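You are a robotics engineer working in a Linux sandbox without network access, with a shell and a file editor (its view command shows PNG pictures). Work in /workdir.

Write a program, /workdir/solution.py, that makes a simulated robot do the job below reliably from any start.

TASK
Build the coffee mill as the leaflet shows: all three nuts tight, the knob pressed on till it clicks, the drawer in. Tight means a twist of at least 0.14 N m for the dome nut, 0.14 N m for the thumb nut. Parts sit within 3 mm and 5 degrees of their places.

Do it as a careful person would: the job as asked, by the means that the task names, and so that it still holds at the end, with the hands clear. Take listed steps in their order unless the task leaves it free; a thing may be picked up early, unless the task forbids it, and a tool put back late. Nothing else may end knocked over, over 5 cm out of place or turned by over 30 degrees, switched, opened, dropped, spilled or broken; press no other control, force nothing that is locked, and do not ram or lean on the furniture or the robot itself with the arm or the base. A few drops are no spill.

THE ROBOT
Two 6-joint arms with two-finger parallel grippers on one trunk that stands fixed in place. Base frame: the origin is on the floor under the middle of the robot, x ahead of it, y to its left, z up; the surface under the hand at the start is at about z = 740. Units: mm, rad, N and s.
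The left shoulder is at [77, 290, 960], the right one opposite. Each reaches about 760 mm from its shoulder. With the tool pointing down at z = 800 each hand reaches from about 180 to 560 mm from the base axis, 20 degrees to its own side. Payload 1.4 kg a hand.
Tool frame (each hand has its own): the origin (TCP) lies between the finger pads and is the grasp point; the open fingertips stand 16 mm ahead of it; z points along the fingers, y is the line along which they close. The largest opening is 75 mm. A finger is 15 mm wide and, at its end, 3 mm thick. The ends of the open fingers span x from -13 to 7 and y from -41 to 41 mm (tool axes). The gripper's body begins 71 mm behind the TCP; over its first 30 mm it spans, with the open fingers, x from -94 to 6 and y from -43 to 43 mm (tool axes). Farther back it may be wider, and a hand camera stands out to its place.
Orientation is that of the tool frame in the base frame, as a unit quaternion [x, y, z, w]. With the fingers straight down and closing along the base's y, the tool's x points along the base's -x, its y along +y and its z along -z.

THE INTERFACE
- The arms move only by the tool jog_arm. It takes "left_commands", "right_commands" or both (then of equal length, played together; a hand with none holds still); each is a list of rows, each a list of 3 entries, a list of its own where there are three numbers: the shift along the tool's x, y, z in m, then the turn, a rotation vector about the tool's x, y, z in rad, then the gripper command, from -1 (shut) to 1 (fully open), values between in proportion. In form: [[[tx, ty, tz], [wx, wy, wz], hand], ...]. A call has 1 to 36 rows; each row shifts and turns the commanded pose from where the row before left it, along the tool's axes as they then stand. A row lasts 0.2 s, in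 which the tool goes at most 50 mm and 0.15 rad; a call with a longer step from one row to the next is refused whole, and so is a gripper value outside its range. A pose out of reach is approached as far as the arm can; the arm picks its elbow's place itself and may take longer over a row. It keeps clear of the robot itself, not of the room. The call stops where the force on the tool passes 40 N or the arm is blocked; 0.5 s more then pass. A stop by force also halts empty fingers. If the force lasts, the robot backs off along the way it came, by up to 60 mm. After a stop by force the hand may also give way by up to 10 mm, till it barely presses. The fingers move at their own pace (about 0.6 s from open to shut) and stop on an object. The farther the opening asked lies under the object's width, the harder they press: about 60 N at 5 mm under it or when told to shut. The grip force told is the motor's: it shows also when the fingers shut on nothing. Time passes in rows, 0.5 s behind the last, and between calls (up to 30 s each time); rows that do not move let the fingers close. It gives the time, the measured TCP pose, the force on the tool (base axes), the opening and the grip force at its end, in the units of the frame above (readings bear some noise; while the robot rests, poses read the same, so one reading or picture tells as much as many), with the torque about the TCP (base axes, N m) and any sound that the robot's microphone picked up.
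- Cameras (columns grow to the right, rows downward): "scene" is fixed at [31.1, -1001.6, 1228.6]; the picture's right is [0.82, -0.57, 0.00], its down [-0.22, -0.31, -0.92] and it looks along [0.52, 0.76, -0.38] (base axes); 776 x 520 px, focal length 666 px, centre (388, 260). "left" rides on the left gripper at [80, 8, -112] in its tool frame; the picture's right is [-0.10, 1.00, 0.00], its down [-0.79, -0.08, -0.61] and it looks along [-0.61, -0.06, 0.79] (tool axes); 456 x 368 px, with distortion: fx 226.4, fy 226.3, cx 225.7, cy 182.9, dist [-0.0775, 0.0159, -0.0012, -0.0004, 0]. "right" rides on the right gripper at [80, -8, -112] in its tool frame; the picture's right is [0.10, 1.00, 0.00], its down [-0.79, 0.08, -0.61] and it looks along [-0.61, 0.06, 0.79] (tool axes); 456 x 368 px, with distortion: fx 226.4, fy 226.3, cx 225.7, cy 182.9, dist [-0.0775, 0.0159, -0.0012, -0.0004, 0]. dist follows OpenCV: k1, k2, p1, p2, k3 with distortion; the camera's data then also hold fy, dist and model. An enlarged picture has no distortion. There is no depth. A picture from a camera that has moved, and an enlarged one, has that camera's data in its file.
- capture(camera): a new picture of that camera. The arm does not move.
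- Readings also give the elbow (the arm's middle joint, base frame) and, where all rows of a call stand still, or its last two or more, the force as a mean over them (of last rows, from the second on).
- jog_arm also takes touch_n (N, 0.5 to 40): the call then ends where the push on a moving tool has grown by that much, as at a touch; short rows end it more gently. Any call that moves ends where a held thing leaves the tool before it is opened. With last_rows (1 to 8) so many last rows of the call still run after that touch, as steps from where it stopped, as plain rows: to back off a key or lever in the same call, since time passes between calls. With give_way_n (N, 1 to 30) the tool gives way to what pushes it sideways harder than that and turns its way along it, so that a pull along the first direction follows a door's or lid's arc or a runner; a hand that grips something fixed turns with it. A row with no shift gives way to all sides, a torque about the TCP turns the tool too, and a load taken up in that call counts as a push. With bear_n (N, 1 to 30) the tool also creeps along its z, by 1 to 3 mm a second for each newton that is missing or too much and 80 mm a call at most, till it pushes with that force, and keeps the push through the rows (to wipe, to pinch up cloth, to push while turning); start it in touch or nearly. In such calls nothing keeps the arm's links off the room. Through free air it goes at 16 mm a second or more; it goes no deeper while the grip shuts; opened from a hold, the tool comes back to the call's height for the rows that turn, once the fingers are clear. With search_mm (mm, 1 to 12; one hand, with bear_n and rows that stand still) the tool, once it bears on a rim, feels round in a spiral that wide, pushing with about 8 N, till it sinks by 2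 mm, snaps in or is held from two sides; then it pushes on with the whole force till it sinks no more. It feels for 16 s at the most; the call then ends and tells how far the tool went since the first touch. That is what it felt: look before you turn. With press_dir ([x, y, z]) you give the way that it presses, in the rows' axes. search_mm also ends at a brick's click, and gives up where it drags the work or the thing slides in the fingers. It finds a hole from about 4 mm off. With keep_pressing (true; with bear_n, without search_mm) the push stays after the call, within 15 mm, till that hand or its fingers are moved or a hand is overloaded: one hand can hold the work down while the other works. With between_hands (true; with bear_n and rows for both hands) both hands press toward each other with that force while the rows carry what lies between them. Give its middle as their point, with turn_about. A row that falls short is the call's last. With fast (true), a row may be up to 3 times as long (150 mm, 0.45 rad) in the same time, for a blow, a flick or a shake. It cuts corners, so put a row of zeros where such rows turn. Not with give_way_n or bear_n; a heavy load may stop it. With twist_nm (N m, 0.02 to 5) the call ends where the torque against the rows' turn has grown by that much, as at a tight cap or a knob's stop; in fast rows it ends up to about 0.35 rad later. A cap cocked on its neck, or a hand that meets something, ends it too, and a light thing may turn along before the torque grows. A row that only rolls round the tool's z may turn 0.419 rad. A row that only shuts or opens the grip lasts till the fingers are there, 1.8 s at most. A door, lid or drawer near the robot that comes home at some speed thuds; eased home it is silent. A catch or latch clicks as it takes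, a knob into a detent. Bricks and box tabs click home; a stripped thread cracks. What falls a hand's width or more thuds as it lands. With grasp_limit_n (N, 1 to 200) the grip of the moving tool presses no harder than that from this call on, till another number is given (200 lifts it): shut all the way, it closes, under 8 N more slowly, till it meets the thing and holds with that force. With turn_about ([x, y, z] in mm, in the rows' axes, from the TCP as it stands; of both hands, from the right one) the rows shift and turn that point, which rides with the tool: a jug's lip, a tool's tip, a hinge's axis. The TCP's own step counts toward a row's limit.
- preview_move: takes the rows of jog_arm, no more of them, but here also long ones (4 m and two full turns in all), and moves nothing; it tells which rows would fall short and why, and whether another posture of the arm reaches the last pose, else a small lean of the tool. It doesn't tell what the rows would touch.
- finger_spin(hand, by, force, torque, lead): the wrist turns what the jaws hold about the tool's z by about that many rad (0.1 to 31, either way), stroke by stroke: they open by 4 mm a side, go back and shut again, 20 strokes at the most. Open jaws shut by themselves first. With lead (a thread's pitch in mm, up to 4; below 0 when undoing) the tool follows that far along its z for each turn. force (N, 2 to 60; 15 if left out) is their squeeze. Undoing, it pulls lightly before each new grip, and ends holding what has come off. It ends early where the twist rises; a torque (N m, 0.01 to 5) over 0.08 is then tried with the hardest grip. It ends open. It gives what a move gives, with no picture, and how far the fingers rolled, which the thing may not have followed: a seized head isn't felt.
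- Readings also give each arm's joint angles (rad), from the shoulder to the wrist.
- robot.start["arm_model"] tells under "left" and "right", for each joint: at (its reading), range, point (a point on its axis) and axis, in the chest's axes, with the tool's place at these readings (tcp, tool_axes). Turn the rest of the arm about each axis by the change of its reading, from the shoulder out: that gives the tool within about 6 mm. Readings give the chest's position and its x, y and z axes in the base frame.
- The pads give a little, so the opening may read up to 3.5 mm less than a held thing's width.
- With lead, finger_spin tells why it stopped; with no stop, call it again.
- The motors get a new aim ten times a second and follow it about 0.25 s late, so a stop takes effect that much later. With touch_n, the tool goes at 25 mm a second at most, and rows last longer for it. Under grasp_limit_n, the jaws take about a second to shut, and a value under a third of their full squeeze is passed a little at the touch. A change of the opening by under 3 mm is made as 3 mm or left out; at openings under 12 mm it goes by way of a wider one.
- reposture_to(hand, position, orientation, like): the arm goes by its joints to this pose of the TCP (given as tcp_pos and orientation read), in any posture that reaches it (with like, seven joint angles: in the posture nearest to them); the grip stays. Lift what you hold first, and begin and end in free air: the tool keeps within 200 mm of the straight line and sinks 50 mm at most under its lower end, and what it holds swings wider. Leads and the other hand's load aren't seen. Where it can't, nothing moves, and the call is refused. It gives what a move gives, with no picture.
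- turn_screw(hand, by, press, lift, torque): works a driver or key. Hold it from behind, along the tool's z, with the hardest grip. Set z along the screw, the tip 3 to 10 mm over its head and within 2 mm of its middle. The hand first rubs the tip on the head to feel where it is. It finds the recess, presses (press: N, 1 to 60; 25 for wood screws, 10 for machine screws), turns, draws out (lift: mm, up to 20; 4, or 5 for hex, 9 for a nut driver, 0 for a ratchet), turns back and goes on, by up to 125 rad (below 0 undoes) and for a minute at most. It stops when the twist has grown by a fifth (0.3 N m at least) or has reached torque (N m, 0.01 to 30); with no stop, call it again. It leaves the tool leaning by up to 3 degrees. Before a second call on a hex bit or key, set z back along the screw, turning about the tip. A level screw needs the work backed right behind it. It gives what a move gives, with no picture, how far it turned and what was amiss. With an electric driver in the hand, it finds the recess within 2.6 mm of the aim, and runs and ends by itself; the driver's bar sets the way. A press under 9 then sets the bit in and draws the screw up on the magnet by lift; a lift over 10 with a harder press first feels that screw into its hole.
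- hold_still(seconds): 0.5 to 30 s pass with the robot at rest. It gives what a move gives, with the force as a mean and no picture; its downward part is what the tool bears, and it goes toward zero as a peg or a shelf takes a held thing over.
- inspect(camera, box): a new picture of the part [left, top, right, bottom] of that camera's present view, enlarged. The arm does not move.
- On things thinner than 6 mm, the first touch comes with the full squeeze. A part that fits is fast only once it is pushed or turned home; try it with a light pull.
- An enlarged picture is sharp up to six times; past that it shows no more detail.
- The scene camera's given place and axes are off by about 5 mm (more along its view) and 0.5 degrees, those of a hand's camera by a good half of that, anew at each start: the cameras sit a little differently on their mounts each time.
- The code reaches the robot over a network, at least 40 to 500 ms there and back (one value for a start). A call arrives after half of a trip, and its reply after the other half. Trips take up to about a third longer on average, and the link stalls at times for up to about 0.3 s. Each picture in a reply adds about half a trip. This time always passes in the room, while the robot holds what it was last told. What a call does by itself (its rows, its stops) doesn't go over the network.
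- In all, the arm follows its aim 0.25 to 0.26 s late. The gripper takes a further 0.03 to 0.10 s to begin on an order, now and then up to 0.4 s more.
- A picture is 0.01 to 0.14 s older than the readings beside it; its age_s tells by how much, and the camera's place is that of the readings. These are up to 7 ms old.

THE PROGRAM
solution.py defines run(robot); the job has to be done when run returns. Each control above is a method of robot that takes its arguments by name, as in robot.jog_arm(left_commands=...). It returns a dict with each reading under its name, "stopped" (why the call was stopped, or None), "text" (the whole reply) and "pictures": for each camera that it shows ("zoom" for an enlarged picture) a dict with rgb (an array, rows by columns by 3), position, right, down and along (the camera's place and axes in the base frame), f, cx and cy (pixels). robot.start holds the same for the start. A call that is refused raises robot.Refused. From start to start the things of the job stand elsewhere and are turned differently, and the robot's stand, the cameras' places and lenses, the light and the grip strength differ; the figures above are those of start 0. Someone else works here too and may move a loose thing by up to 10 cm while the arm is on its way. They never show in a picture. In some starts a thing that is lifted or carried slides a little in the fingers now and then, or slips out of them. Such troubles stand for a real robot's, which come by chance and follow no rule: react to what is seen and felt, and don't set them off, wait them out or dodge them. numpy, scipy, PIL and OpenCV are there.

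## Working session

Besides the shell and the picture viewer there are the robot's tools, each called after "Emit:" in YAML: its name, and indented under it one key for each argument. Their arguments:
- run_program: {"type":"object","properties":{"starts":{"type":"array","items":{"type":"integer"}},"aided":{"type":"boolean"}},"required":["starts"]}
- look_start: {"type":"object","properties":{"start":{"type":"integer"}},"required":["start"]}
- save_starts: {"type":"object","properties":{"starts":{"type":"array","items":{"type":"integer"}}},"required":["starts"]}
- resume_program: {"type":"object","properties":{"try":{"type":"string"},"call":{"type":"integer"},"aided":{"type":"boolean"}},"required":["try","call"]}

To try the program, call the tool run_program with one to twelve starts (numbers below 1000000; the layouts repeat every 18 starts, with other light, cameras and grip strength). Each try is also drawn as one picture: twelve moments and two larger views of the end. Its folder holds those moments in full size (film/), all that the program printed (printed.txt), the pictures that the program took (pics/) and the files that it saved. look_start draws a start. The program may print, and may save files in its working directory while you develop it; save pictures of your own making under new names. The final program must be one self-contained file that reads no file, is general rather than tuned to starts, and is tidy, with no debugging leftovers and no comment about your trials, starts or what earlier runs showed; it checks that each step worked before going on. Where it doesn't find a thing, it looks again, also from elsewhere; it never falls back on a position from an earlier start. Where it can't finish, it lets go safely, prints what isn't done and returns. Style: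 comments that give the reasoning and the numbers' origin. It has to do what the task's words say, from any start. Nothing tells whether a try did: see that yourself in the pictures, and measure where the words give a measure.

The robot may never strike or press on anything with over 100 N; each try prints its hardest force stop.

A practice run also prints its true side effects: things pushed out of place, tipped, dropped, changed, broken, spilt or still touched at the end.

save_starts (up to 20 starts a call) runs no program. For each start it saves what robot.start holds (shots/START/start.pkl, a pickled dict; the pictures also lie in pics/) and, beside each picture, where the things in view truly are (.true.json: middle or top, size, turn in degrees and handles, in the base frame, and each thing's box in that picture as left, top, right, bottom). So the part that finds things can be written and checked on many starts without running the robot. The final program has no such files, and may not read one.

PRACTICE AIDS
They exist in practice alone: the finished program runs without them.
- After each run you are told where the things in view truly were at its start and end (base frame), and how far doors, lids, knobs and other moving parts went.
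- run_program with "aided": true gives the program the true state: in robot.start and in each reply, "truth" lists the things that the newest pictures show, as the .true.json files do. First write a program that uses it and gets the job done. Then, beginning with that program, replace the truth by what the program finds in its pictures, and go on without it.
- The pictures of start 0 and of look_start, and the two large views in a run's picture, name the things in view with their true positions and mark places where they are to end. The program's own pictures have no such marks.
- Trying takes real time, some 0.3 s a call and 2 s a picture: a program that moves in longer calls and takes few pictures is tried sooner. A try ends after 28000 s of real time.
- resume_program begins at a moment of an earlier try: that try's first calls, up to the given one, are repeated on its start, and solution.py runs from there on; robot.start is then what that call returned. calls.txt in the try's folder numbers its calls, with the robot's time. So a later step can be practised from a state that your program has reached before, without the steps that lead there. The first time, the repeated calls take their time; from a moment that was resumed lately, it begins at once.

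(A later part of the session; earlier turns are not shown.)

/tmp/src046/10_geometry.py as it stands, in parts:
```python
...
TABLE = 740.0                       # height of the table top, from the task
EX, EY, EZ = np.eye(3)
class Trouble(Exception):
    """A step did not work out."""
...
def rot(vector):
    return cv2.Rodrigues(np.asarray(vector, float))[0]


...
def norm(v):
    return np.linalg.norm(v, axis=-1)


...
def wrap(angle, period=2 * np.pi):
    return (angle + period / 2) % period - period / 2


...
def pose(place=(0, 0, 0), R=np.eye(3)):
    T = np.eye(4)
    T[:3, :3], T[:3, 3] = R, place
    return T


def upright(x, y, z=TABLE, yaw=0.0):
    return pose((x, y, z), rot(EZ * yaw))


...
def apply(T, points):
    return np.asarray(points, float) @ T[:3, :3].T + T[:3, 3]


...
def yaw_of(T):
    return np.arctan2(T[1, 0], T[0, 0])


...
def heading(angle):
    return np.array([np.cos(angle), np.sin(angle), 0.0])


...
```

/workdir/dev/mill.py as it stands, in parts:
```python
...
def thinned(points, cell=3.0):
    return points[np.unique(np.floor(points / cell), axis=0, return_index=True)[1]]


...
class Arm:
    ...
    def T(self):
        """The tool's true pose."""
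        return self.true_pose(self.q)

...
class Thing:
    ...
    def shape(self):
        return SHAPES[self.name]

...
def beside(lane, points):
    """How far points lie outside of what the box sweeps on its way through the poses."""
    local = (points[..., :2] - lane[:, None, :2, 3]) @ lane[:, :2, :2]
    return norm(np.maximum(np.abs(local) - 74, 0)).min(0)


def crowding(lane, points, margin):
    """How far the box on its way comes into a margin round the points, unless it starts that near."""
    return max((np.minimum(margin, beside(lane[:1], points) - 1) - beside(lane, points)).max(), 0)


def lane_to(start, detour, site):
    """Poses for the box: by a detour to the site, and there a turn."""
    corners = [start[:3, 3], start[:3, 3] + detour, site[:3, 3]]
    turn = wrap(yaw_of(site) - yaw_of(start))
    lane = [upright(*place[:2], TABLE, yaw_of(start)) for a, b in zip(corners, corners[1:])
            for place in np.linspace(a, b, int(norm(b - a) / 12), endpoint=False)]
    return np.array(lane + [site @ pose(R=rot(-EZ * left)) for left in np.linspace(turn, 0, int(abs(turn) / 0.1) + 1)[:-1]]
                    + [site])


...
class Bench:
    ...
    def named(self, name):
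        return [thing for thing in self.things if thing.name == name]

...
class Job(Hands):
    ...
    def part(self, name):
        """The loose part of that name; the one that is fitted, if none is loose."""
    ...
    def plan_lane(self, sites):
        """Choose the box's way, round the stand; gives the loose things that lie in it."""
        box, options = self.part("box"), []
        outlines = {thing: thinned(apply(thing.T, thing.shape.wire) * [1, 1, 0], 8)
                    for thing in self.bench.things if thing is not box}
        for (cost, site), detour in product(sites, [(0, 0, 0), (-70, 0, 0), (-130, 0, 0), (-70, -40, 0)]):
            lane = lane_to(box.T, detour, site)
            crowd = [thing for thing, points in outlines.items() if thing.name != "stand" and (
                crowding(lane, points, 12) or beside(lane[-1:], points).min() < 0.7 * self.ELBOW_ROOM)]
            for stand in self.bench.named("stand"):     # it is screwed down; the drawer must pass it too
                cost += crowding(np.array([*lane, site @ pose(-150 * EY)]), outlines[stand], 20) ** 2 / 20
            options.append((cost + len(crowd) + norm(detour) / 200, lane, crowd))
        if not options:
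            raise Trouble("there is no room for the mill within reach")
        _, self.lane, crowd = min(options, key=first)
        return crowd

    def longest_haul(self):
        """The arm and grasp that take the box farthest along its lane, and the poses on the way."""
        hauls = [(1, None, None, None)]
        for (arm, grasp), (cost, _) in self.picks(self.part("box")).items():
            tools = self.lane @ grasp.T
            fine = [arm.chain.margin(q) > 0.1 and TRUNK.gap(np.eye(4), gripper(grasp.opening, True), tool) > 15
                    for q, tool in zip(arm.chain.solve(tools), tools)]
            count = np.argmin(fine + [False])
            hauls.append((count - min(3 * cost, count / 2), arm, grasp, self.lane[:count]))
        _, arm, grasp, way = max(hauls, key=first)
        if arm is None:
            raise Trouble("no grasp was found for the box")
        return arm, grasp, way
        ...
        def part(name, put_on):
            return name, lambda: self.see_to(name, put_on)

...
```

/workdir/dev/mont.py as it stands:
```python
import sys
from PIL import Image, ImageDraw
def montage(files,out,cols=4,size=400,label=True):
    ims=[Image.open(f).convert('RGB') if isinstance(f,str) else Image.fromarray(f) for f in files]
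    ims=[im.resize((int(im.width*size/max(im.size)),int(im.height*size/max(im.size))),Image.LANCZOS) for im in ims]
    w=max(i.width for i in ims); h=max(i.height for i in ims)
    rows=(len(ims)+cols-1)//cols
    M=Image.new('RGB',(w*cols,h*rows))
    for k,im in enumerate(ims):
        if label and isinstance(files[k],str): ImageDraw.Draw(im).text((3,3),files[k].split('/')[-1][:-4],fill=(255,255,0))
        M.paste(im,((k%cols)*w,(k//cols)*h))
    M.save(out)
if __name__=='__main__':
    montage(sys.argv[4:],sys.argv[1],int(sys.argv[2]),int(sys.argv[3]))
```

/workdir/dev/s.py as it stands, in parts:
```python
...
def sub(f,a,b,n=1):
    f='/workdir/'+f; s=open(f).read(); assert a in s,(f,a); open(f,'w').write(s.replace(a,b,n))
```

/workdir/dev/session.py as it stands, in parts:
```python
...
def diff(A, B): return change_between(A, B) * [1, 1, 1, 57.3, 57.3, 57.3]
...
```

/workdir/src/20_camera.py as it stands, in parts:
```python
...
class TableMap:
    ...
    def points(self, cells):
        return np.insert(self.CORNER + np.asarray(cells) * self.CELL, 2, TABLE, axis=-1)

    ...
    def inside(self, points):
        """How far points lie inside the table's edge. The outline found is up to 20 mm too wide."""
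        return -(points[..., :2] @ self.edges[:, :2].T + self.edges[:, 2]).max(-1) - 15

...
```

View /workdir/v/a.png

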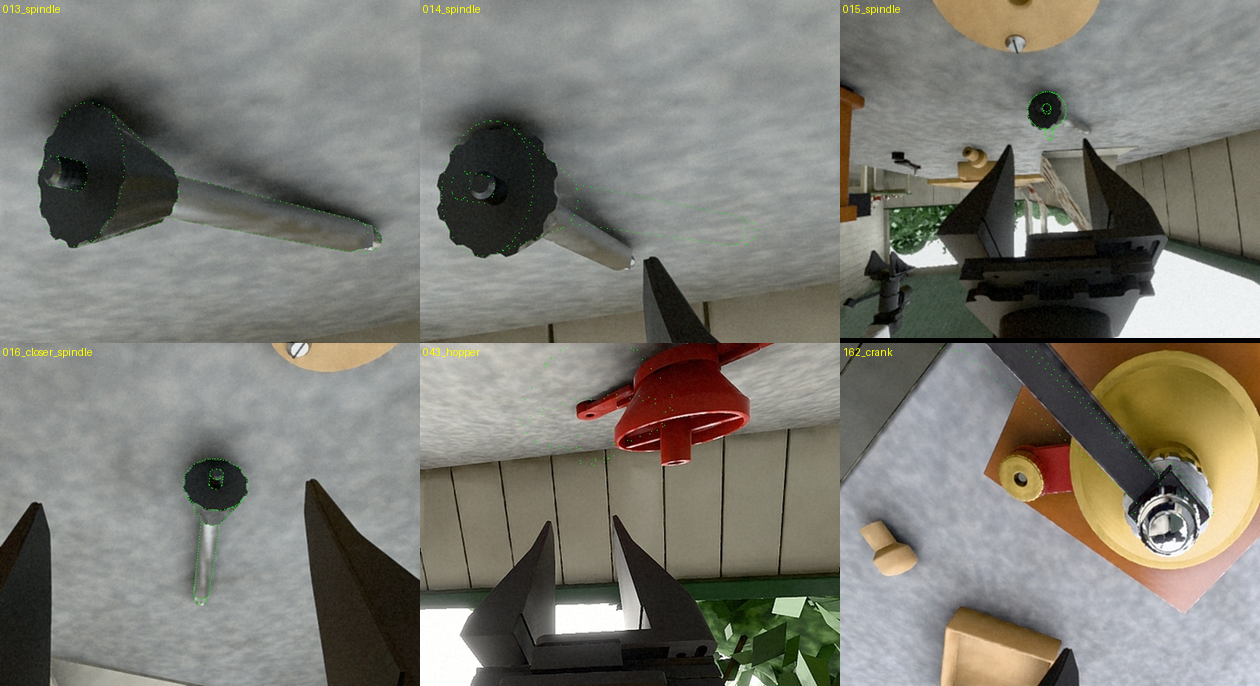

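View /workdir/runs/047_start83/film.png

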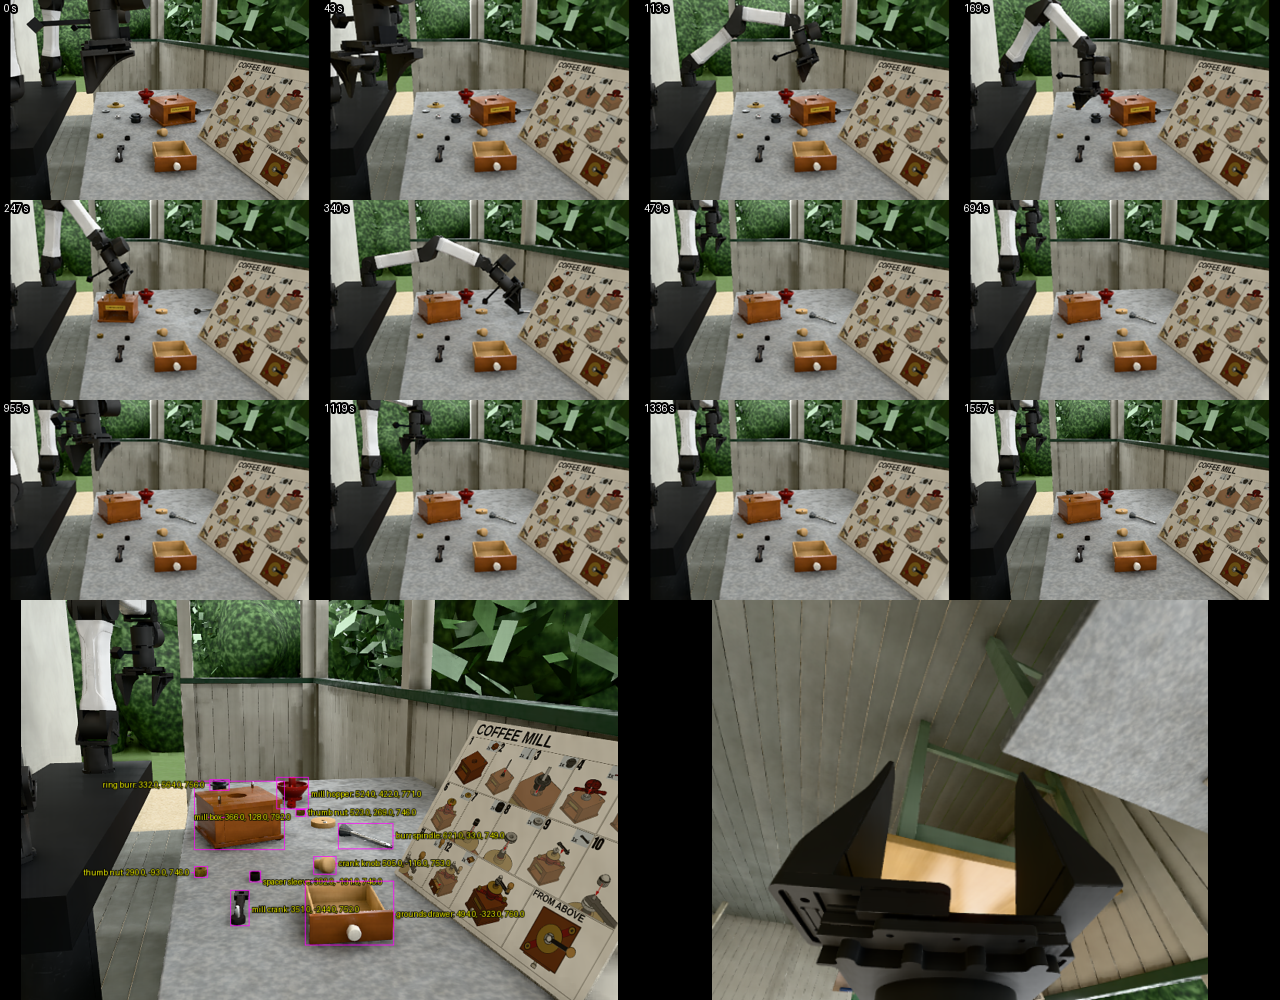

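```bash
cd /workdir; for s in 74 79 80 81 82 84 85 88 89; do echo "-- $s"; grep -e 'refit crank' -e swung -e ' crank [-0-9]' -e 'checkpoint \(crank\|dome\|knob\)' runs/047_start$s/out.txt | sed -n '/checkpoint crank/,$p' | cut -c1-150 | sed 's/  */ /g' ; done
```

```text
-- 74
== checkpoint crank: call 886 t=1353.0 cpu=129
[913 1389s] refit crank 0.84 [-0.06 0.03 0.1 0.02 0.56 0.04] at [367.46 117.65 914.42 -94.52 15.69] snap 162
[1060 1658s] swung left [0. 0. 0. 0. 0. 0.] F [4.1 2. 0.2] w 19.5 stops so far: 1, the hardest at 40 N [-73.39 -0.34]
[1076 1670s] refit crank 0.77 [ 6.76 0.2 0.53 0.46 -0.3 -6.09] at [ 366.66 117.83 910.76 -172.69 0.55] snap 168
== checkpoint dome nut: call 1077 t=1673.4 cpu=143
[1100 1714s] refit crank 0.71 [ 0.12 -0.22 -0.09 3.07 0.43 -0.5 ] at [ 366.92 117.53 910.68 -173.16 3.52] snap 173
[1141 1763s] swung left [0. 0. 0. 0. 0. 0.] F [-1. 0. 1.2] w 27.9 stops so far: 1, the hardest at 40 N [6.27 0.19]
[1154 1775s] refit crank 0.76 [ 0.01 0.91 0.03 -0.75 -0.63 0.54] at [ 366.76 118.49 910.71 -166.62 0.98] snap 188
[1154 1775s] crank -0.3551140255283748
== checkpoint knob: call 1155 t=1777.6 cpu=151
-- 79
== checkpoint crank: call 901 t=1413.3 cpu=138
[951 1493s] refit crank 0.79 [-0.57 -1.08 0.1 0.02 0.91 0.29] at [ 366.74 128.79 915.42 -110.14 15.16] snap 164
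[1072 1740s] swung left [0. 0. 0. 0. 0. 0.] F [2.5 2.9 0.3] w 19.6 [-55.45 -0.32]
[1088 1751s] refit crank 0.2 [12.07 -2.28 0.02 -2.61 -0.99 -0.21] at [ 368.74 131.22 911.74 -163.86 2.79] snap 170
[1092 1751s] refit crank 0.65 [ 10.45 -4.33 -0.2 -1.44 -0.41 -13.71] at [ 367.13 129.17 911.52 -177.36 1.5 ] snap 172
== checkpoint dome nut: call 1093 t=1757.2 cpu=157
[1140 1857s] refit crank 0.65 [-0.46 -0.27 0.06 2.85 -0.36 -0.33] at [ 366.83 128.86 911.57 -177.71 1.49] snap 179
[1206 1942s] swung left [0. 0. 0. 0. 0. 0.] F [-1. 0.4 0.3] w 28.1 [13.74 -0.06]
[1219 1954s] refit crank 0.68 [ 0.19 1. -0.29 -1.45 -0.66 -0.62] at [ 366.91 129.84 911.28 -164.5 1.59] snap 194
[1219 1954s] crank 0.5590112772446246
== checkpoint knob: call 1220 t=1957.6 cpu=171
-- 80
== checkpoint crank: call 872 t=1531.2 cpu=121
[912 1606s] refit crank 0.81 [0.14 0.24 0.25 0.38 0.83 0.44] at [369.38 127.45 914.51 -91.98 15.4 ] snap 169
[1054 1909s] swung left [0. 0. 0. 0. 0. 0.] F [ 0.5 0.6 -0.7] w 19.6 [-73.98 -0.35]
[1070 1921s] refit crank 0.74 [ 4.9 -0.46 1.45 2.69 0.11 -8.08] at [ 368.72 127.1 910.93 -172.8 2.69] snap 175
== checkpoint dome nut: call 1071 t=1928.0 cpu=138
[1117 2015s] refit crank 0.86 [0.53 0.54 0.01 0.49 0.29 0.43] at [ 368.52 127.54 910.94 -172.33 3.19] snap 182
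[1160 2079s] swung left [0. 0. 0. 0. 0. 0.] F [-0.8 0.6 -0.9] w 28.1 [7.31 0.34]
[1173 2092s] refit crank 0.78 [-0.32 0.6 -0.75 -0.68 -0.74 0.73] at [ 368.77 128.08 910.19 -164.61 1. ] snap 197
[1173 2092s] crank -0.393680074357295
== checkpoint knob: call 1174 t=2096.9 cpu=150
-- 81
== checkpoint crank: call 860 t=1353.8 cpu=128
[883 1390s] refit crank 0.78 [ 0.14 -0.73 0.59 -0.08 0.25 0.23] at [403.08 194.52 914.06 -97.82 15.38] snap 163
[1007 1638s] swung left [0. 0. 0. 0. 0. 0.] F [ 3.7 3.1 -0.1] w 18.5 [-56.2 -0.15]
[1023 1650s] refit crank 0.21 [13.25 -2.89 1.47 0.59 0.1 -1.73] at [ 403.66 193.34 912.66 -153.51 0.6 ] snap 169
[1027 1650s] refit crank 0.71 [ 13.4 -1.9 0.08 0.05 -0.39 -16.77] at [ 403.81 194.33 911.26 -168.55 0.39] snap 171
== checkpoint dome nut: call 1028 t=1656.0 cpu=141
[1068 1739s] refit crank 0.73 [-0.07 -0.12 -0.82 1.89 0.47 0.02] at [ 403.65 194.26 910.44 -168.52 1.88] snap 178
[1116 1801s] swung left [0. 0. 0. 0. 0. 0.] F [-0.2 1. -0.2] w 28.2 [16.61 0.27]
[1129 1813s] refit crank 0.7 [-0.12 1.75 0.6 0.58 0.02 1.24] at [ 403.47 195.84 911.04 -150.9 0.58] snap 193
[1129 1813s] crank -0.9688205332339425
== checkpoint knob: call 1130 t=1816.1 cpu=154
-- 82
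== checkpoint crank: call 958 t=1578.1 cpu=121
[1004 1659s] refit crank 0.85 [-0.09 -0.49 0.43 0.04 1.44 0.45] at [395.29 160.98 915.08 -72.53 15.44] snap 176
[1146 1945s] swung left [0. 0. 0. 0. 0. 0.] F [0.4 1.7 0.2] w 19.1 [-85.17 -0.66]
[1162 1957s] refit crank 0.75 [ 6.43 0.27 -1.36 -0.14 -0.9 -4.95] at [ 394.55 160.93 910.65 -161.15 0.92] snap 182
== checkpoint dome nut: call 1163 t=1963.8 cpu=138
[1213 2063s] refit crank 0.67 [-0.2 -0.71 0.91 1.6 0.76 -0.08] at [ 394.3 160.54 911.56 -161.33 1.42] snap 189
[1260 2130s] swung left [0. 0. 0. 0. 0. 0.] F [-0.2 -0.1 -0.7] w 28.1 [ 4.4 -0.22]
[1273 2142s] refit crank 0.77 [-0.14 1.3 -1.26 -0.41 -0.94 -2.13] at [ 394.28 161.3 910.3 -158.75 1.03] snap 204
[1273 2142s] crank 1.9043126804605508
== checkpoint knob: call 1274 t=2146.7 cpu=151
-- 84
== checkpoint crank: call 899 t=1535.7 cpu=150
[946 1625s] refit crank 0.65 [ 0.32 0.12 1.15 0.24 -0.53 -0.11] at [ 356.82 141.06 913.57 -115.4 15.37] snap 161
[1068 1883s] swung left [0. 0. 0. 0. 0. 0.] F [ 1.5 0.8 -0.1] w 21.4 [-50.07 0.16]
[1084 1894s] refit crank 0.12 [ 7.98 -0.88 4.2 2.24 -15.35 2.6 ] at [ 355.73 145.6 913.95 -160.91 15.51] snap 167
[1088 1894s] refit crank 0.58 [ 8.08 -3.57 0.67 -0.34 -1.18 23.83] at [ 355.83 142.92 910.42 -140.03 1.22] snap 169
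== checkpoint dome nut: call 1089 t=1902.7 cpu=168
[1118 1958s] refit crank 0.58 [-0.14 -0.97 0.28 0.73 0.23 -0.37] at [ 355.59 142.01 910.7 -140.22 1.17] snap 174
[1161 2020s] swung left [0. 0. 0. 0. 0. 0.] F [ 1.4 -0.7 0. ] w 27.9 [-23.29 0.33]
[1174 2033s] refit crank 0.72 [-0.3 0.41 0.09 -0.77 -1.15 -0.47] at [ 355.24 142.17 910.79 -164.34 1.38] snap 189
[1174 2033s] crank 0.7903836343127165
== checkpoint knob: call 1175 t=2037.3 cpu=178
-- 85
== checkpoint crank: call 976 t=1822.3 cpu=166
[1021 1902s] refit crank 0.73 [-0.23 -0.48 0.42 -0.03 0.06 -0.17] at [ 334.25 79.51 914.23 -125.36 15.3 ] snap 172
[1163 2204s] swung left [0. 0. 0. 0. 0. 0.] F [ 0.7 0.2 -0.5] w 19.4 [-49.78 -0.32]
[1179 2215s] refit crank 0.38 [ 6.38 -1.56 5.33 6.22 -16.2 -5.45] at [334.23 81.14 914.97 179.66 17.34] snap 178
[1183 2215s] refit crank 0.71 [-0.89 -1.2 -4.03 -6.25 16.07 -4.75] at [333.34 79.94 910.95 175.92 1.61] snap 180
== checkpoint dome nut: call 1184 t=2226.1 cpu=186
-- 88
== checkpoint crank: call 856 t=1477.2 cpu=118
[883 1512s] refit crank 0.79 [ 0.04 -0.03 0.63 0.36 0.33 0.03] at [ 361.52 127.98 913.85 -116.5 14.96] snap 156
[1009 1786s] swung left [0. 0. 0. 0. 0. 0.] F [0.4 1.8 0.6] w 19.4 [-49.06 -0.21]
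[1025 1798s] refit crank 0.46 [ 6.18 -0.6 0.78 2.37 2.81 -3.74] at [ 361.69 129.03 910.28 -168.21 3.67] snap 162
[1089 1924s] refit crank 0.77 [-0.27 -1.09 0.57 -1.71 -2.96 -5.1 ] at [ 361.35 127.9 910.85 -173.3 0.93] snap 168
[1117 1991s] swung left [0. 0. 0. 0. 0. 0.] F [ 0.4 0.7 -0.5] w 19.1 [8.47 0.61]
[1133 2002s] refit crank 0.77 [ 0.47 -1.38 0.48 0.18 -0.26 -4.38] at [ 361.69 127.42 910.84 -169.67 0.32] snap 174
== checkpoint dome nut: call 1134 t=2009.5 cpu=154
[1155 2050s] refit crank 0.65 [ 0.39 0.05 -0.13 1.86 0.2 -0.24] at [ 361.96 127.3 910.71 -169.95 2.04] snap 179
[1211 2129s] swung left [0. 0. 0. 0. 0. 0.] F [ 0.1 -0.2 0.2] w 28.1 [5.25 0.22]
[1224 2142s] refit crank 0.78 [-0.83 0.23 -0.06 -0.67 -0.85 1.05] at [ 361.27 127.73 910.65 -163.88 1.08] snap 194
[1224 2142s] crank -0.8332459798802536
== checkpoint knob: call 1225 t=2147.3 cpu=163
-- 89
== checkpoint crank: call 899 t=1539.7 cpu=109
[923 1574s] refit crank 0.76 [-0.24 -0.11 0.57 0.16 -0.68 0.01] at [ 367.25 129.23 914.42 -113.88 15.9 ] snap 154
[1041 1841s] swung left [0. 0. 0. 0. 0. 0.] F [ 1.8 -0.4 0. ] w 19.4 [-50.96 -0.7 ]
[1057 1853s] refit crank 0.8 [ 8.78 -3.29 0.4 0.29 -0.9 -6.69] at [ 367.06 129.59 911.3 -169.25 0.95] snap 160
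== checkpoint dome nut: call 1058 t=1860.2 cpu=124
[1109 1975s] refit crank 0.72 [-0.19 -0.24 0.4 1.25 0.53 0.17] at [ 366.83 129.64 911.7 -169.05 1.54] snap 167
[1157 2045s] swung left [0. 0. 0. 0. 0. 0.] F [ 0.4 -0.7 0.2] w 28.1 [5.84 0.42]
[1170 2058s] refit crank 0.78 [ 0.09 0.13 -0.57 -0.43 -1.33 0.73] at [ 366.96 129.5 911.13 -162.98 1.4 ] snap 182
[1170 2058s] crank -0.32144444171695097
== checkpoint knob: call 1171 t=2063.6 cpu=141
```

```bash
cd /workdir; sed -n 1,110p src/55_find.py; grep -n "^def fit" -A62 src/25_shapes.py
```

```text
# ---------------------------------------------------------------------------------------------
# Finding the parts
# ---------------------------------------------------------------------------------------------

PAINTS = ["red", "brown", "wood", "brass", "black", "steel"]
LOOKS = {paint: np.eye(6, dtype=np.float32)[k] for k, paint in enumerate(PAINTS)}
LOOKS["steel"] = np.float32([0, 0, 0, 0, 0.8, 1])
LOOKS["dark"] = np.float32([0, 0, 0, 0, 1, 0.7])
LOOKS["black"] = np.float32([0, 0, 0, 0, 1, 0.3])
LOOKS["any"] = np.ones(6, np.float32)
CUTS = {"box": (6, 84), "drawer": (4, 32), "hopper": (5, 40), "ring burr": (4, 30), "lid": (1,),
        "crank": (4,), "setting ring": (4,), "knob": (13,), "spindle": (8,)}
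MISTAKEN = {"spindle": 2, "crank": 2, "drawer": 4, "knob": 6}       # turns that the votes can't tell apart
# Largest and plainest first, since each one found explains away its pixels.
INVENTORY = ["box", "drawer", "hopper", "lid", "stand", "crank", "ring burr", "knob", "thumb nut",
             "thumb nut", "spindle", "sleeve", "setting ring", "dome nut"]


def leeway(name, T, solids=()):
    """How a part on the table may be off. The long spindle may rest with its tip on another."""
    middle = apply(T, SHAPES[name].middle)
    ways = [np.eye(6)[:, :2] * 6, lever([EZ], middle, T[:3, 3]) * (0.3 if name == "knob" else 0.08)]
    if name == "spindle" and any(SHAPES[name].gap(T, *solid) < 3 for solid in solids):
        ways.append(lever([unit(np.cross(EZ, T[:3, 2]))], apply(T, (0, 0, 7)), T[:3, 3]) * 0.06)
    return np.hstack(ways)


def seek(name, T, views, blockers=(), most=1):
    """The best agreements with their poses, of those on a grid round T; near ones are preferred.

    The spindle's sides mirror the table, and only at a fine grain outdo the edge of its shadow."""
    shape, middle = SHAPES[name], apply(T, SHAPES[name].middle)
    grain = 0.8 if name == "spindle" else np.clip(shape.radius / 35, 1.2, 3)
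    count, step = 11 if name == "spindle" else 8, 1.7 * grain
    grid = np.insert(np.mgrid[-count:count + 1, -count:count + 1].reshape(2, -1).T, 2, 0, 1)
    turnings = np.zeros(1) if is_round(name, T) else np.arange(-(count // 2), count // 2 + 1)
    scores = agreement(shape, T, views, blockers, turnings * step / shape.radius, grid * step, grain)
    far = (norm(grid) ** 2 + turnings[:, None] ** 2) / count ** 2
    best = np.unravel_index(np.argsort(0.1 * far - scores, axis=None)[:most], scores.shape)
    return [(scores[row, column], pose(middle + grid[column] * step, rot(EZ * turnings[row] * step / shape.radius))
             @ shifted(T, -middle)) for row, column in zip(*best)]


def seek_thing(thing, views, blockers):
    """Seek a thing round where it should be, and a fallen one in all the ways that it may lie.

    Gives the share of its outline that the views bear out, and its pose."""
    name, starts = thing.name, [thing.T]
    if thing.fallen and name in UPSET:
        rests = [None] + [turn for turn, _, _ in UPSET[name]]
        yaws = np.linspace(0, 2 * np.pi, int(thing.shape.radius / 3.5) + 6, endpoint=False)
        if all(abs(thing.lay(turn)[2, 2] - thing.T[2, 2]) > 0.001 for turn in rests):
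            starts = []             # it was let go of while tilted
        starts += [thing.lay(turn, yaw) for turn in rests
                   for yaw in yaws[:1 if is_round(name, thing.lay(turn)) else None]]
    results, found = [], [seek(name, T, views, blockers, 12) for T in starts]
    for k in {0, *np.argsort([-best[0][0] for best in found])[:4]}:
        for _, T in found[k]:       # a rim has two edges, and a fit may settle on the wrong one
            T, borne = fit(thing.shape, T, views, leeway(name, T, blockers), 4, blockers)
            results.append((borne - 0.05 * (k > 0), T))
    return max(results, key=first)


def faced(T, views):
    """The box's pose turned by quarters, so that its front and studs are where the views show them.

    A front that would be in view but isn't there counts against a turn, so a hidden one is found too."""
    def front(T):
        squarely = [unit(apply(T, SHAPES["front"].middle) - view.eye) @ T[:3, 1] for view in views]
        scores = [agreement(SHAPES["front"], T, [view]).item() for view in views]
        return sum(max(weight, 0) * (score - 0.25) for weight, score in zip(squarely, scores) if score)

    T = max(T @ turns(4)[:2], key=lambda T: agreement(SHAPES["studs"], T, views))
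    return max(T @ turns(2), key=front)


class Finder:
    """Finds parts on the table in pictures of known pose.

    A place inside a part shows that part's paint in every picture. So all pictures vote on the
    paint at each place, a part's cross-section is matched to the votes, and the best few places
    are put to the test by fitting the part's edges."""

    CELL = 2 * TableMap.CELL

    def __init__(self, table, views):
        self.table, self.views, self.solids = table, views, []
        self.grid = table.points(np.moveaxis(np.mgrid[:table.SHAPE[0]:2, :table.SHAPE[1]:2], 0, -1) + 0.5)
        self.on_table = table.inside(self.grid) > -5
        self.paints, self.worths = zip(*map(self.paints_in, views))

    def paints_in(self, view):
        """The share of each paint (0 to 255) where the picture falls on the table, and its worth."""
        image, worth = self.table.lay(view)
        light = np.log(image + 1)
        small, worth = light[::4, ::4], worth[::2, ::2] * (worth[::2, ::2] > 0.2)
        bare = (worth[::2, ::2] > 0) & self.on_table[::2, ::2] & (np.ptp(small, axis=-1) < 0.4)
        plain = np.median(small[bare], 0) if bare.any() else np.zeros(3, np.float32)
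        bare &= np.ptp(small - plain, axis=-1) < 0.12
        # The table's own colour round each place stands for the light and the camera's cast.
        for tolerance, sigma in ((0.5, 8), (0.25, 4), (0.15, 3)):
            weight = (bare & (np.abs(small - plain).max(-1) < tolerance)).astype(np.float32)[..., None]
            plain = ((cv2.GaussianBlur(small * weight, (0, 0), sigma) + 0.01 * plain)
                     / (cv2.GaussianBlur(weight, (0, 0), sigma)[..., None] + 0.01))
        light -= cv2.resize(plain, light.shape[1::-1])
        # In linear light, gloss adds alike to all three colours and so leaves this hue alone.
        # It was measured as 0 for the red, 0.22 for the brown, 0.44 for wood and 0.58 for brass.
        red, green, blue = cv2.split(np.exp(2.2 * light))
134:def fit(shape, T, views, freedom, reach, blockers=()):
135-    """Move a shape from T until its edges lie on those in the pictures, up to reach mm away.
136-
137-    The columns of freedom are the changes of pose that are likely (one standard deviation).
138-    Gives the pose, and the share of the visible outline that the pictures bear out."""
139-    start, x = T, np.zeros(freedom.shape[1])
140-    middle = apply(T, shape.middle)
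141-    scales = [view.scale_at(middle) for view in views]
142-    rounds = int(np.log(max(reach * max(scales, default=0) / 2.5, 1)) / np.log(1.5)) + 3
143-    for k in range(rounds):
144-        if k % 3 == 0:
145-            outlines = [shape.outline(T, view, blockers) for view in views]
146-        H, pull, borne = np.eye(len(x)), -x, []
147-        for view, scale, (points, along) in zip(views, scales, outlines):
148-            if len(points) < 8:
149-                continue
150-            world = apply(T, points)
151-            pixels = view.project(world)
152-            normals = unit(view.project(world + 0.1 * along @ T[:3, :3].T) - pixels) @ QUARTER_TURN
153-            span = max(reach * scale / 1.5 ** k, 2.5)
154-            offsets, strength = edges_near(view, pixels, normals, span)
155-            push = np.stack([np.sum((view.project(world + 0.1 * e) - pixels) * normals, -1) / 0.1
156-                             for e in np.eye(3)], -1)
157-            J = np.c_[push, np.cross(world - T[:3, 3], push)] @ freedom
158-            weight, step = strength, np.zeros(len(x))
159-            for _ in range(4):      # neighbouring points err alike, so each counts for little
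160-                gain = J.T * weight / (span / 2) ** 2
161-                step = np.linalg.solve(np.eye(len(x)) + gain @ J, gain @ offsets - x)
162-                weight = strength / (1 + ((offsets - J @ step) / (span / 4)) ** 2)
163-            H, pull = H + gain @ J, pull + gain @ offsets
164-            borne.append(strength * (np.abs(offsets) < max(1.0, 0.4 * scale)))
165-        if not borne:
166-            return start, 0.0
167-        x = x + np.linalg.solve(H, pull)
168-        T = nudged(start, freedom @ x)
169-    return T, np.concatenate(borne).mean()
170-
171-
172-def agreement(shape, T, views, blockers=(), turnings=(0,), shifts=np.zeros((1, 3)), grain=1.2):
173-    """How well the pictures' edges run along a shape's outline: 1 if all do, 0 if by chance.
174-
175-    It is given for each small turn about the vertical (rows) and each shift (columns)."""
176-    middle, total, count = apply(T, shape.middle), np.zeros((len(turnings), len(shifts))), 30
177-    for view in views:
178-        points, along = shape.outline(T, view, blockers, 150)
179-        if len(points) < 8:
180-            continue
181-        shrink = min(1 / (grain * view.scale_at(middle)), 1)
182-        field = view.edge_field(2 ** (round(2 * np.log2(shrink)) / 2))
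183-        moves = view.project(middle + shifts) - view.project(middle)
184-        for row, angle in zip(total, turnings):
185-            S = pose(middle, rot(EZ * angle)) @ shifted(T, -middle)
186-            pixels = view.project(apply(S, points))
187-            x, y = unit(view.project(apply(S, points + 0.1 * along)) - pixels).T
188-            pixels = pixels + moves[:, None]
189-            values = sample(field, (pixels + 0.5) * field.shape[1::-1] / view.size - 0.5)
190-            row += np.einsum("sp,spk,pk->s", view.shows(pixels), values, np.c_[y * y - x * x, -2 * x * y])
191-        count += len(points)
192-    return total / count
193-
194-
195-QUARTER_TURN = np.array([[0.0, 1.0], [-1.0, 0.0]])
```

```bash
cd /workdir; for p in "79 137" "81 150" "85 235" "85 251" "84 68" "84 1267" "81 1219" "84 1076"; do set -- $p; grep "^\[$2 .*refit" runs/047_start$1/out.txt | head -1 | cut -c1-170; done; f() { n=$(grep "^\[$2 .*refit" runs/047_start$1/out.txt | head -1 | sed 's/.*snap //'); ls runs/047_start$1/snaps/$(printf %03d $n)*; }; python dev/mont.py v/a.png 3 420 $(f 79 137) $(f 81 150) $(f 85 235) $(f 85 251) $(f 84 68) $(f 84 1267); sed -n '/checkpoint box/,/checkpoint spindle/p' runs/047_start81/out.txt | cut -c1-180 | head -14
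```

```text
[137 250s] refit spindle 0.4 [ 0.11  0.91  0.   -0.   -0.    2.55] at [ 389.61  630.26  755.48 -117.44   95.  ] snap 8
[150 296s] refit spindle 0.28 [ 0.92 -0.57  0.    0.    0.    7.4 ] at [ 501.41  477.46  755.48 -149.51   95.  ] snap 9
[235 517s] refit spindle 0.35 [-0.11  0.01  0.    0.    0.    0.17] at [ 312.9  -227.93  755.48  140.45   95.  ] snap 14
[251 544s] refit spindle 0.39 [-0.3   0.12  0.    0.    0.    0.03] at [ 326.04 -207.65  755.48  150.     95.  ] snap 15
[68 144s] refit ring burr 0.38 [-5.07 -2.04  0.    0.    0.   -1.13] at [385.2  478.11 740.    28.58   0.  ] snap 2
[1267 2184s] refit drawer 0.25 [ 0.64 -2.64  0.23  0.    0.    0.71] at [ 336.83  210.01  752.44 -162.49    0.  ] snap 207
[1219 1976s] refit drawer 0.41 [ 1.23 -1.06  0.51  0.    0.   -0.47] at [ 369.56  255.93  752.43 -151.64    0.  ] snap 211
[1076 1894s] refit box 0.41 [-0.87  0.83  0.    0.    0.    0.46] at [ 355.89  142.43  740.   -163.71    0.  ] snap 163
== checkpoint box: call 122 t=235.6 cpu=54
[122 236s] plan spindle 7 2 relay (np.float64(5.87), 'left', 35, array([689.87, 138.12, 755.48, 121.83,  95.  ]), '->', array([ 513.5 ,  481.98,  755.48, -150.  ,   95.  ])) cpu 63
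[125 249s] refit spindle 0.63 [-0.26  0.14  0.   -0.   -0.   -0.77] at [689.61 138.26 755.48 121.07  95.  ] snap 7
[132 259s] shut left [-0.19  0.03 -1.23  0.11  0.08  0.09] F [ 2.7 -1.4  0.2] w 27.7 
[134 262s] lifted left [ -3.55   1.06 -14.41   0.29   0.9    0.03] F [ 0.4 -0.5 -2.5] w 27.5 
[143 283s] down left [ 2.3   1.25  3.14  0.29 -0.52  0.07] F [0.8 0.1 0.7] w 27.3 
[147 287s] refit spindle 0.45 [ 0.16  1.26  0.   -0.    0.    7.52] at [ 500.49  478.03  755.48 -156.92   95.  ] snap 8
[147 287s] plan spindle 6 2 relay (np.float64(2.4), 'left', 1, array([ 500.49,  478.03,  755.48, -156.92,   95.  ]), '->', array([568.02, 603.5 , 755.48, -60.  ,  95.  ])) cpu 66
[150 296s] refit spindle 0.28 [ 0.92 -0.57  0.    0.    0.    7.4 ] at [ 501.41  477.46  755.48 -149.51   95.  ] snap 9
[162 312s] shut left [-0.41 -0.3  -0.36 -0.05  0.07  0.01] F [ 0.6 -0.2  0.1] w 8.8 
[164 314s] lifted left [-1.15 -0.76 -5.32 -0.41  0.46  0.01] F [ 1.6  1.1 -1.9] w 8.8 
[169 328s] down left [ 0.38  1.3   2.69  0.13 -0.21  0.04] F [-0.1  0.7 -1.5] w 8.8 
[173 332s] refit spindle 0.77 [ 1.81 -2.41  0.   -0.    0.   -0.94] at [569.94 602.3  755.48 -60.94  95.  ] snap 10
[173 332s] plan spindle 3 2 direct (np.float64(0.8), 'left', 3, array([569.94, 602.3 , 755.48, -60.94,  95.  ]), '->', array([402.97, 194.42, 790.5 ,  -1.6 ,   0.  ])) cpu 67
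```

View /workdir/v/a.png

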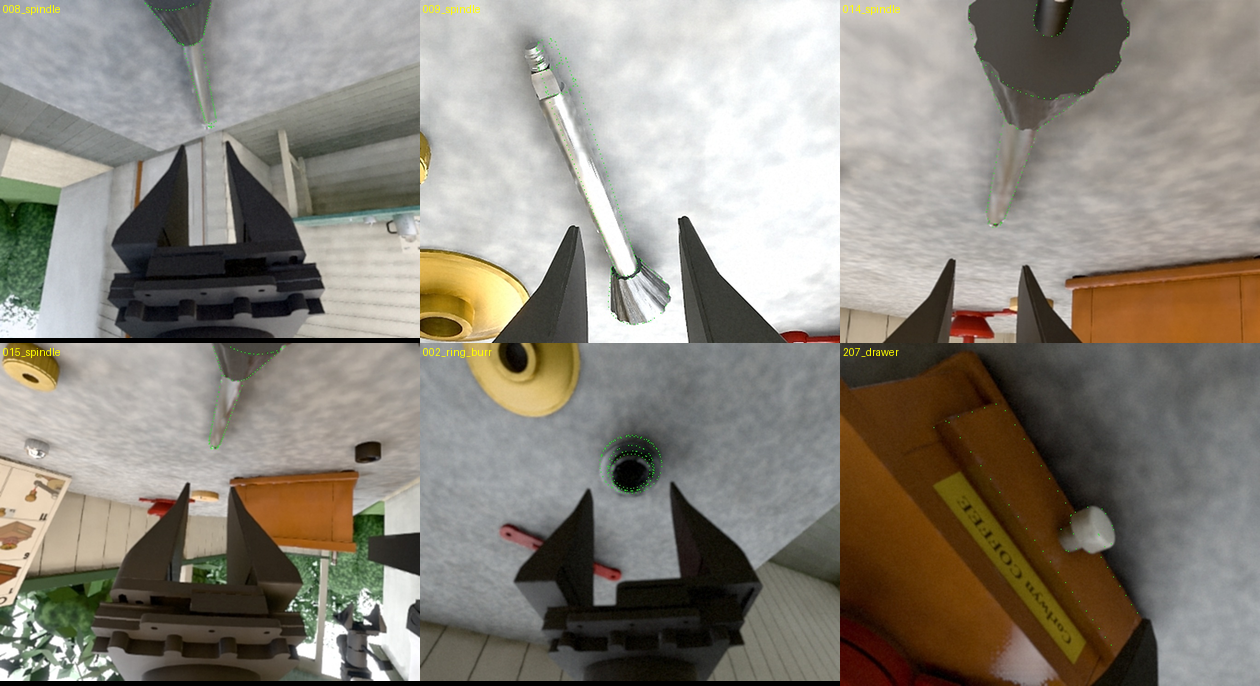

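```bash
cd /workdir; rm -rf /tmp/src047; cp -r src /tmp/src047; cat dev/s.py; python - <<'EOF'
import sys; sys.path.insert(0,'dev')
from s import sub
sub('50_plan','''    """How far points lie outside of what the box sweeps on its way through the poses."""
    local = (points[..., :2] - lane[:, None, :2, 3]) @ lane[:, :2, :2]
    return norm(np.maximum(np.abs(local) - 74, 0)).min(0)
''','''    """How far points lie outside of what the box sweeps on its way through the poses; below 0 inside."""
    out = np.abs((points[..., :2] - lane[:, None, :2, 3]) @ lane[:, :2, :2]) - 74
    return (norm(np.maximum(out, 0)) + np.minimum(out.max(-1), 0)).min(0)
''')
sub('50_plan','''def lane_to(start, detour, site):
    """Poses for the box: by a detour to the site, and there a turn."""
    corners = [start[:3, 3], start[:3, 3] + detour, site[:3, 3]]
    turn = wrap(yaw_of(site) - yaw_of(start))
    lane = [upright(*place[:2], TABLE, yaw_of(start)) for a, b in zip(corners, corners[1:])
            for place in np.linspace(a, b, int(norm(b - a) / 12), endpoint=False)]
    return np.array(lane + [site @ pose(R=rot(-EZ * left)) for left in np.linspace(turn, 0, int(abs(turn) / 0.1) + 1)[:-1]]
                    + [site])
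''','''def lane_to(start, via, site):
    """Poses for the box, some 12 mm apart: straight through the places via to the site, and there a turn."""
    turn = wrap(yaw_of(site) - yaw_of(start))
    stops = np.array([(*place[:2], yaw_of(start)) for place in (start[:3, 3], *via, site[:3, 3])])
    stops = np.vstack([stops, stops[-1] + turn * EZ])
    x, y, yaw = np.vstack([np.linspace(a, b, int(norm((b - a) * [1, 1, 120]) / 12), endpoint=False)
                           for a, b in zip(stops, stops[1:])] + [stops[-1]]).T
    lane = np.tile(pose(TABLE * EZ), (len(x), 1, 1))
    lane[:, :3, :3], lane[:, 0, 3], lane[:, 1, 3] = rot(yaw[:, None] * EZ), x, y
    return lane
''')
sub('70_job','''        """Choose the box's way, round the stand; gives the loose things that lie in it."""
        box, options = self.part("box"), []
        outlines = {thing: thinned(apply(thing.T, thing.shape.wire) * [1, 1, 0], 8)
                    for thing in self.bench.things if thing is not box}
        for (cost, site), detour in product(sites, [(0, 0, 0), (-70, 0, 0), (-130, 0, 0), (-70, -40, 0)]):
            lane = lane_to(box.T, detour, site)
            crowd = [thing for thing, points in outlines.items() if thing.name != "stand" and (
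                crowding(lane, points, 12) or beside(lane[-1:], points).min() < 0.7 * self.ELBOW_ROOM)]
            for stand in self.bench.named("stand"):     # it is screwed down; the drawer must pass it too
                cost += crowding(np.array([*lane, site @ pose(-150 * EY)]), outlines[stand], 20) ** 2 / 20
            options.append((cost + len(crowd) + norm(detour) / 200, lane, crowd))
        if not options:
            raise Trouble("there is no room for the mill within reach")
        _, self.lane, crowd = min(options, key=first)
        return crowd
''','''        """Choose the box's way, round the stand; gives the loose things that lie in it."""
        box, best = self.part("box"), (np.inf, None, None)
        outlines = {thing: thinned(apply(thing.T, thing.shape.wire) * [1, 1, 0], 8)
                    for thing in self.bench.things if thing is not box}
        here = box.T[:3, 3]
        detours = [[]] + [[here + aside * heading(angle), here + aside * heading(angle) - onward * EX]
                          for aside in (60, 110, 160) for onward in (0, 140)
                          for angle in np.radians(range(90, 271, 15))]
        ways = [(cost + (norm(np.diff([here, *via, site[:3, 3]], axis=0)).sum() - norm(site[:3, 3] - here)) / 60
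                 + len(via) / 8, via, site) for cost, site in sites for via in detours
                if not via or via[-1][0] > site[0, 3]]
        for cost, via, site in sorted(ways, key=first):
            if cost > best[0]:
                break
            lane = lane_to(box.T, via, site)
            for stand in self.bench.named("stand"):
                # It is screwed down, so the box would tip over it; the drawer must pass it too.
                cost += crowding(np.array([*lane, site @ pose(-150 * EY)]), outlines[stand], 22) ** 2 / 20
                cost += 3 * crowding(lane, outlines[stand], 10)
            if cost < best[0] and self.eyes.map.inside(lane[:, :3, 3]).min() > 60:
                crowd = [thing for thing, points in outlines.items() if thing.name != "stand" and (
                    crowding(lane, points, 12) or beside(lane[-1:], points).min() < 0.7 * self.ELBOW_ROOM)]
                best = min(best, (cost + len(crowd), lane, crowd), key=first)
        if best[1] is None:
            raise Trouble("there is no room for the mill within reach")
        _, self.lane, crowd = best
        return crowd
''')
EOF
grep -n "^def rot\b" -A6 src/10_geometry.py; grep -n "def inside" -A8 src/20_camera.py
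```

```text
import sys
def sub(f,a,b,n=1):
    f='/workdir/'+f; s=open(f).read(); assert a in s,(f,a); open(f,'w').write(s.replace(a,b,n))
27:def rot(vector):
28-    return cv2.Rodrigues(np.asarray(vector, float))[0]
29-
30-
31-def rotvec(R):
32-    sine = np.array([R[2, 1] - R[1, 2], R[0, 2] - R[2, 0], R[1, 0] - R[0, 1]]) / 2
33-    size, cosine = norm(sine), (np.trace(R) - 1) / 2
166:    def inside(self, points):
167-        """How far points lie inside the table's edge. The outline found is up to 20 mm too wide."""
168-        return -(points[..., :2] @ self.edges[:, :2].T + self.edges[:, 2]).max(-1) - 15
169-
170-    def match(self, grain, other, search):
171-        """Places in one grain, and the same places in the other, up to search mm away."""
172-        half, search = self.PATCH, int(search / self.CELL) + 1
173-        span = half + search
174-        filled = cv2.blur(((grain != 0) & (other != 0)).astype(np.float32), (2 * half, 2 * half))Traceback (most recent call last):
  File "<stdin>", line 3, in <module>
  File "/workdir/dev/s.py", line 3, in sub
    f='/workdir/'+f; s=open(f).read(); assert a in s,(f,a); open(f,'w').write(s.replace(a,b,n))
                       ~~~~^^^
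FileNotFoundError: [Errno 2] No such file or directory: '/workdir/50_plan'
```

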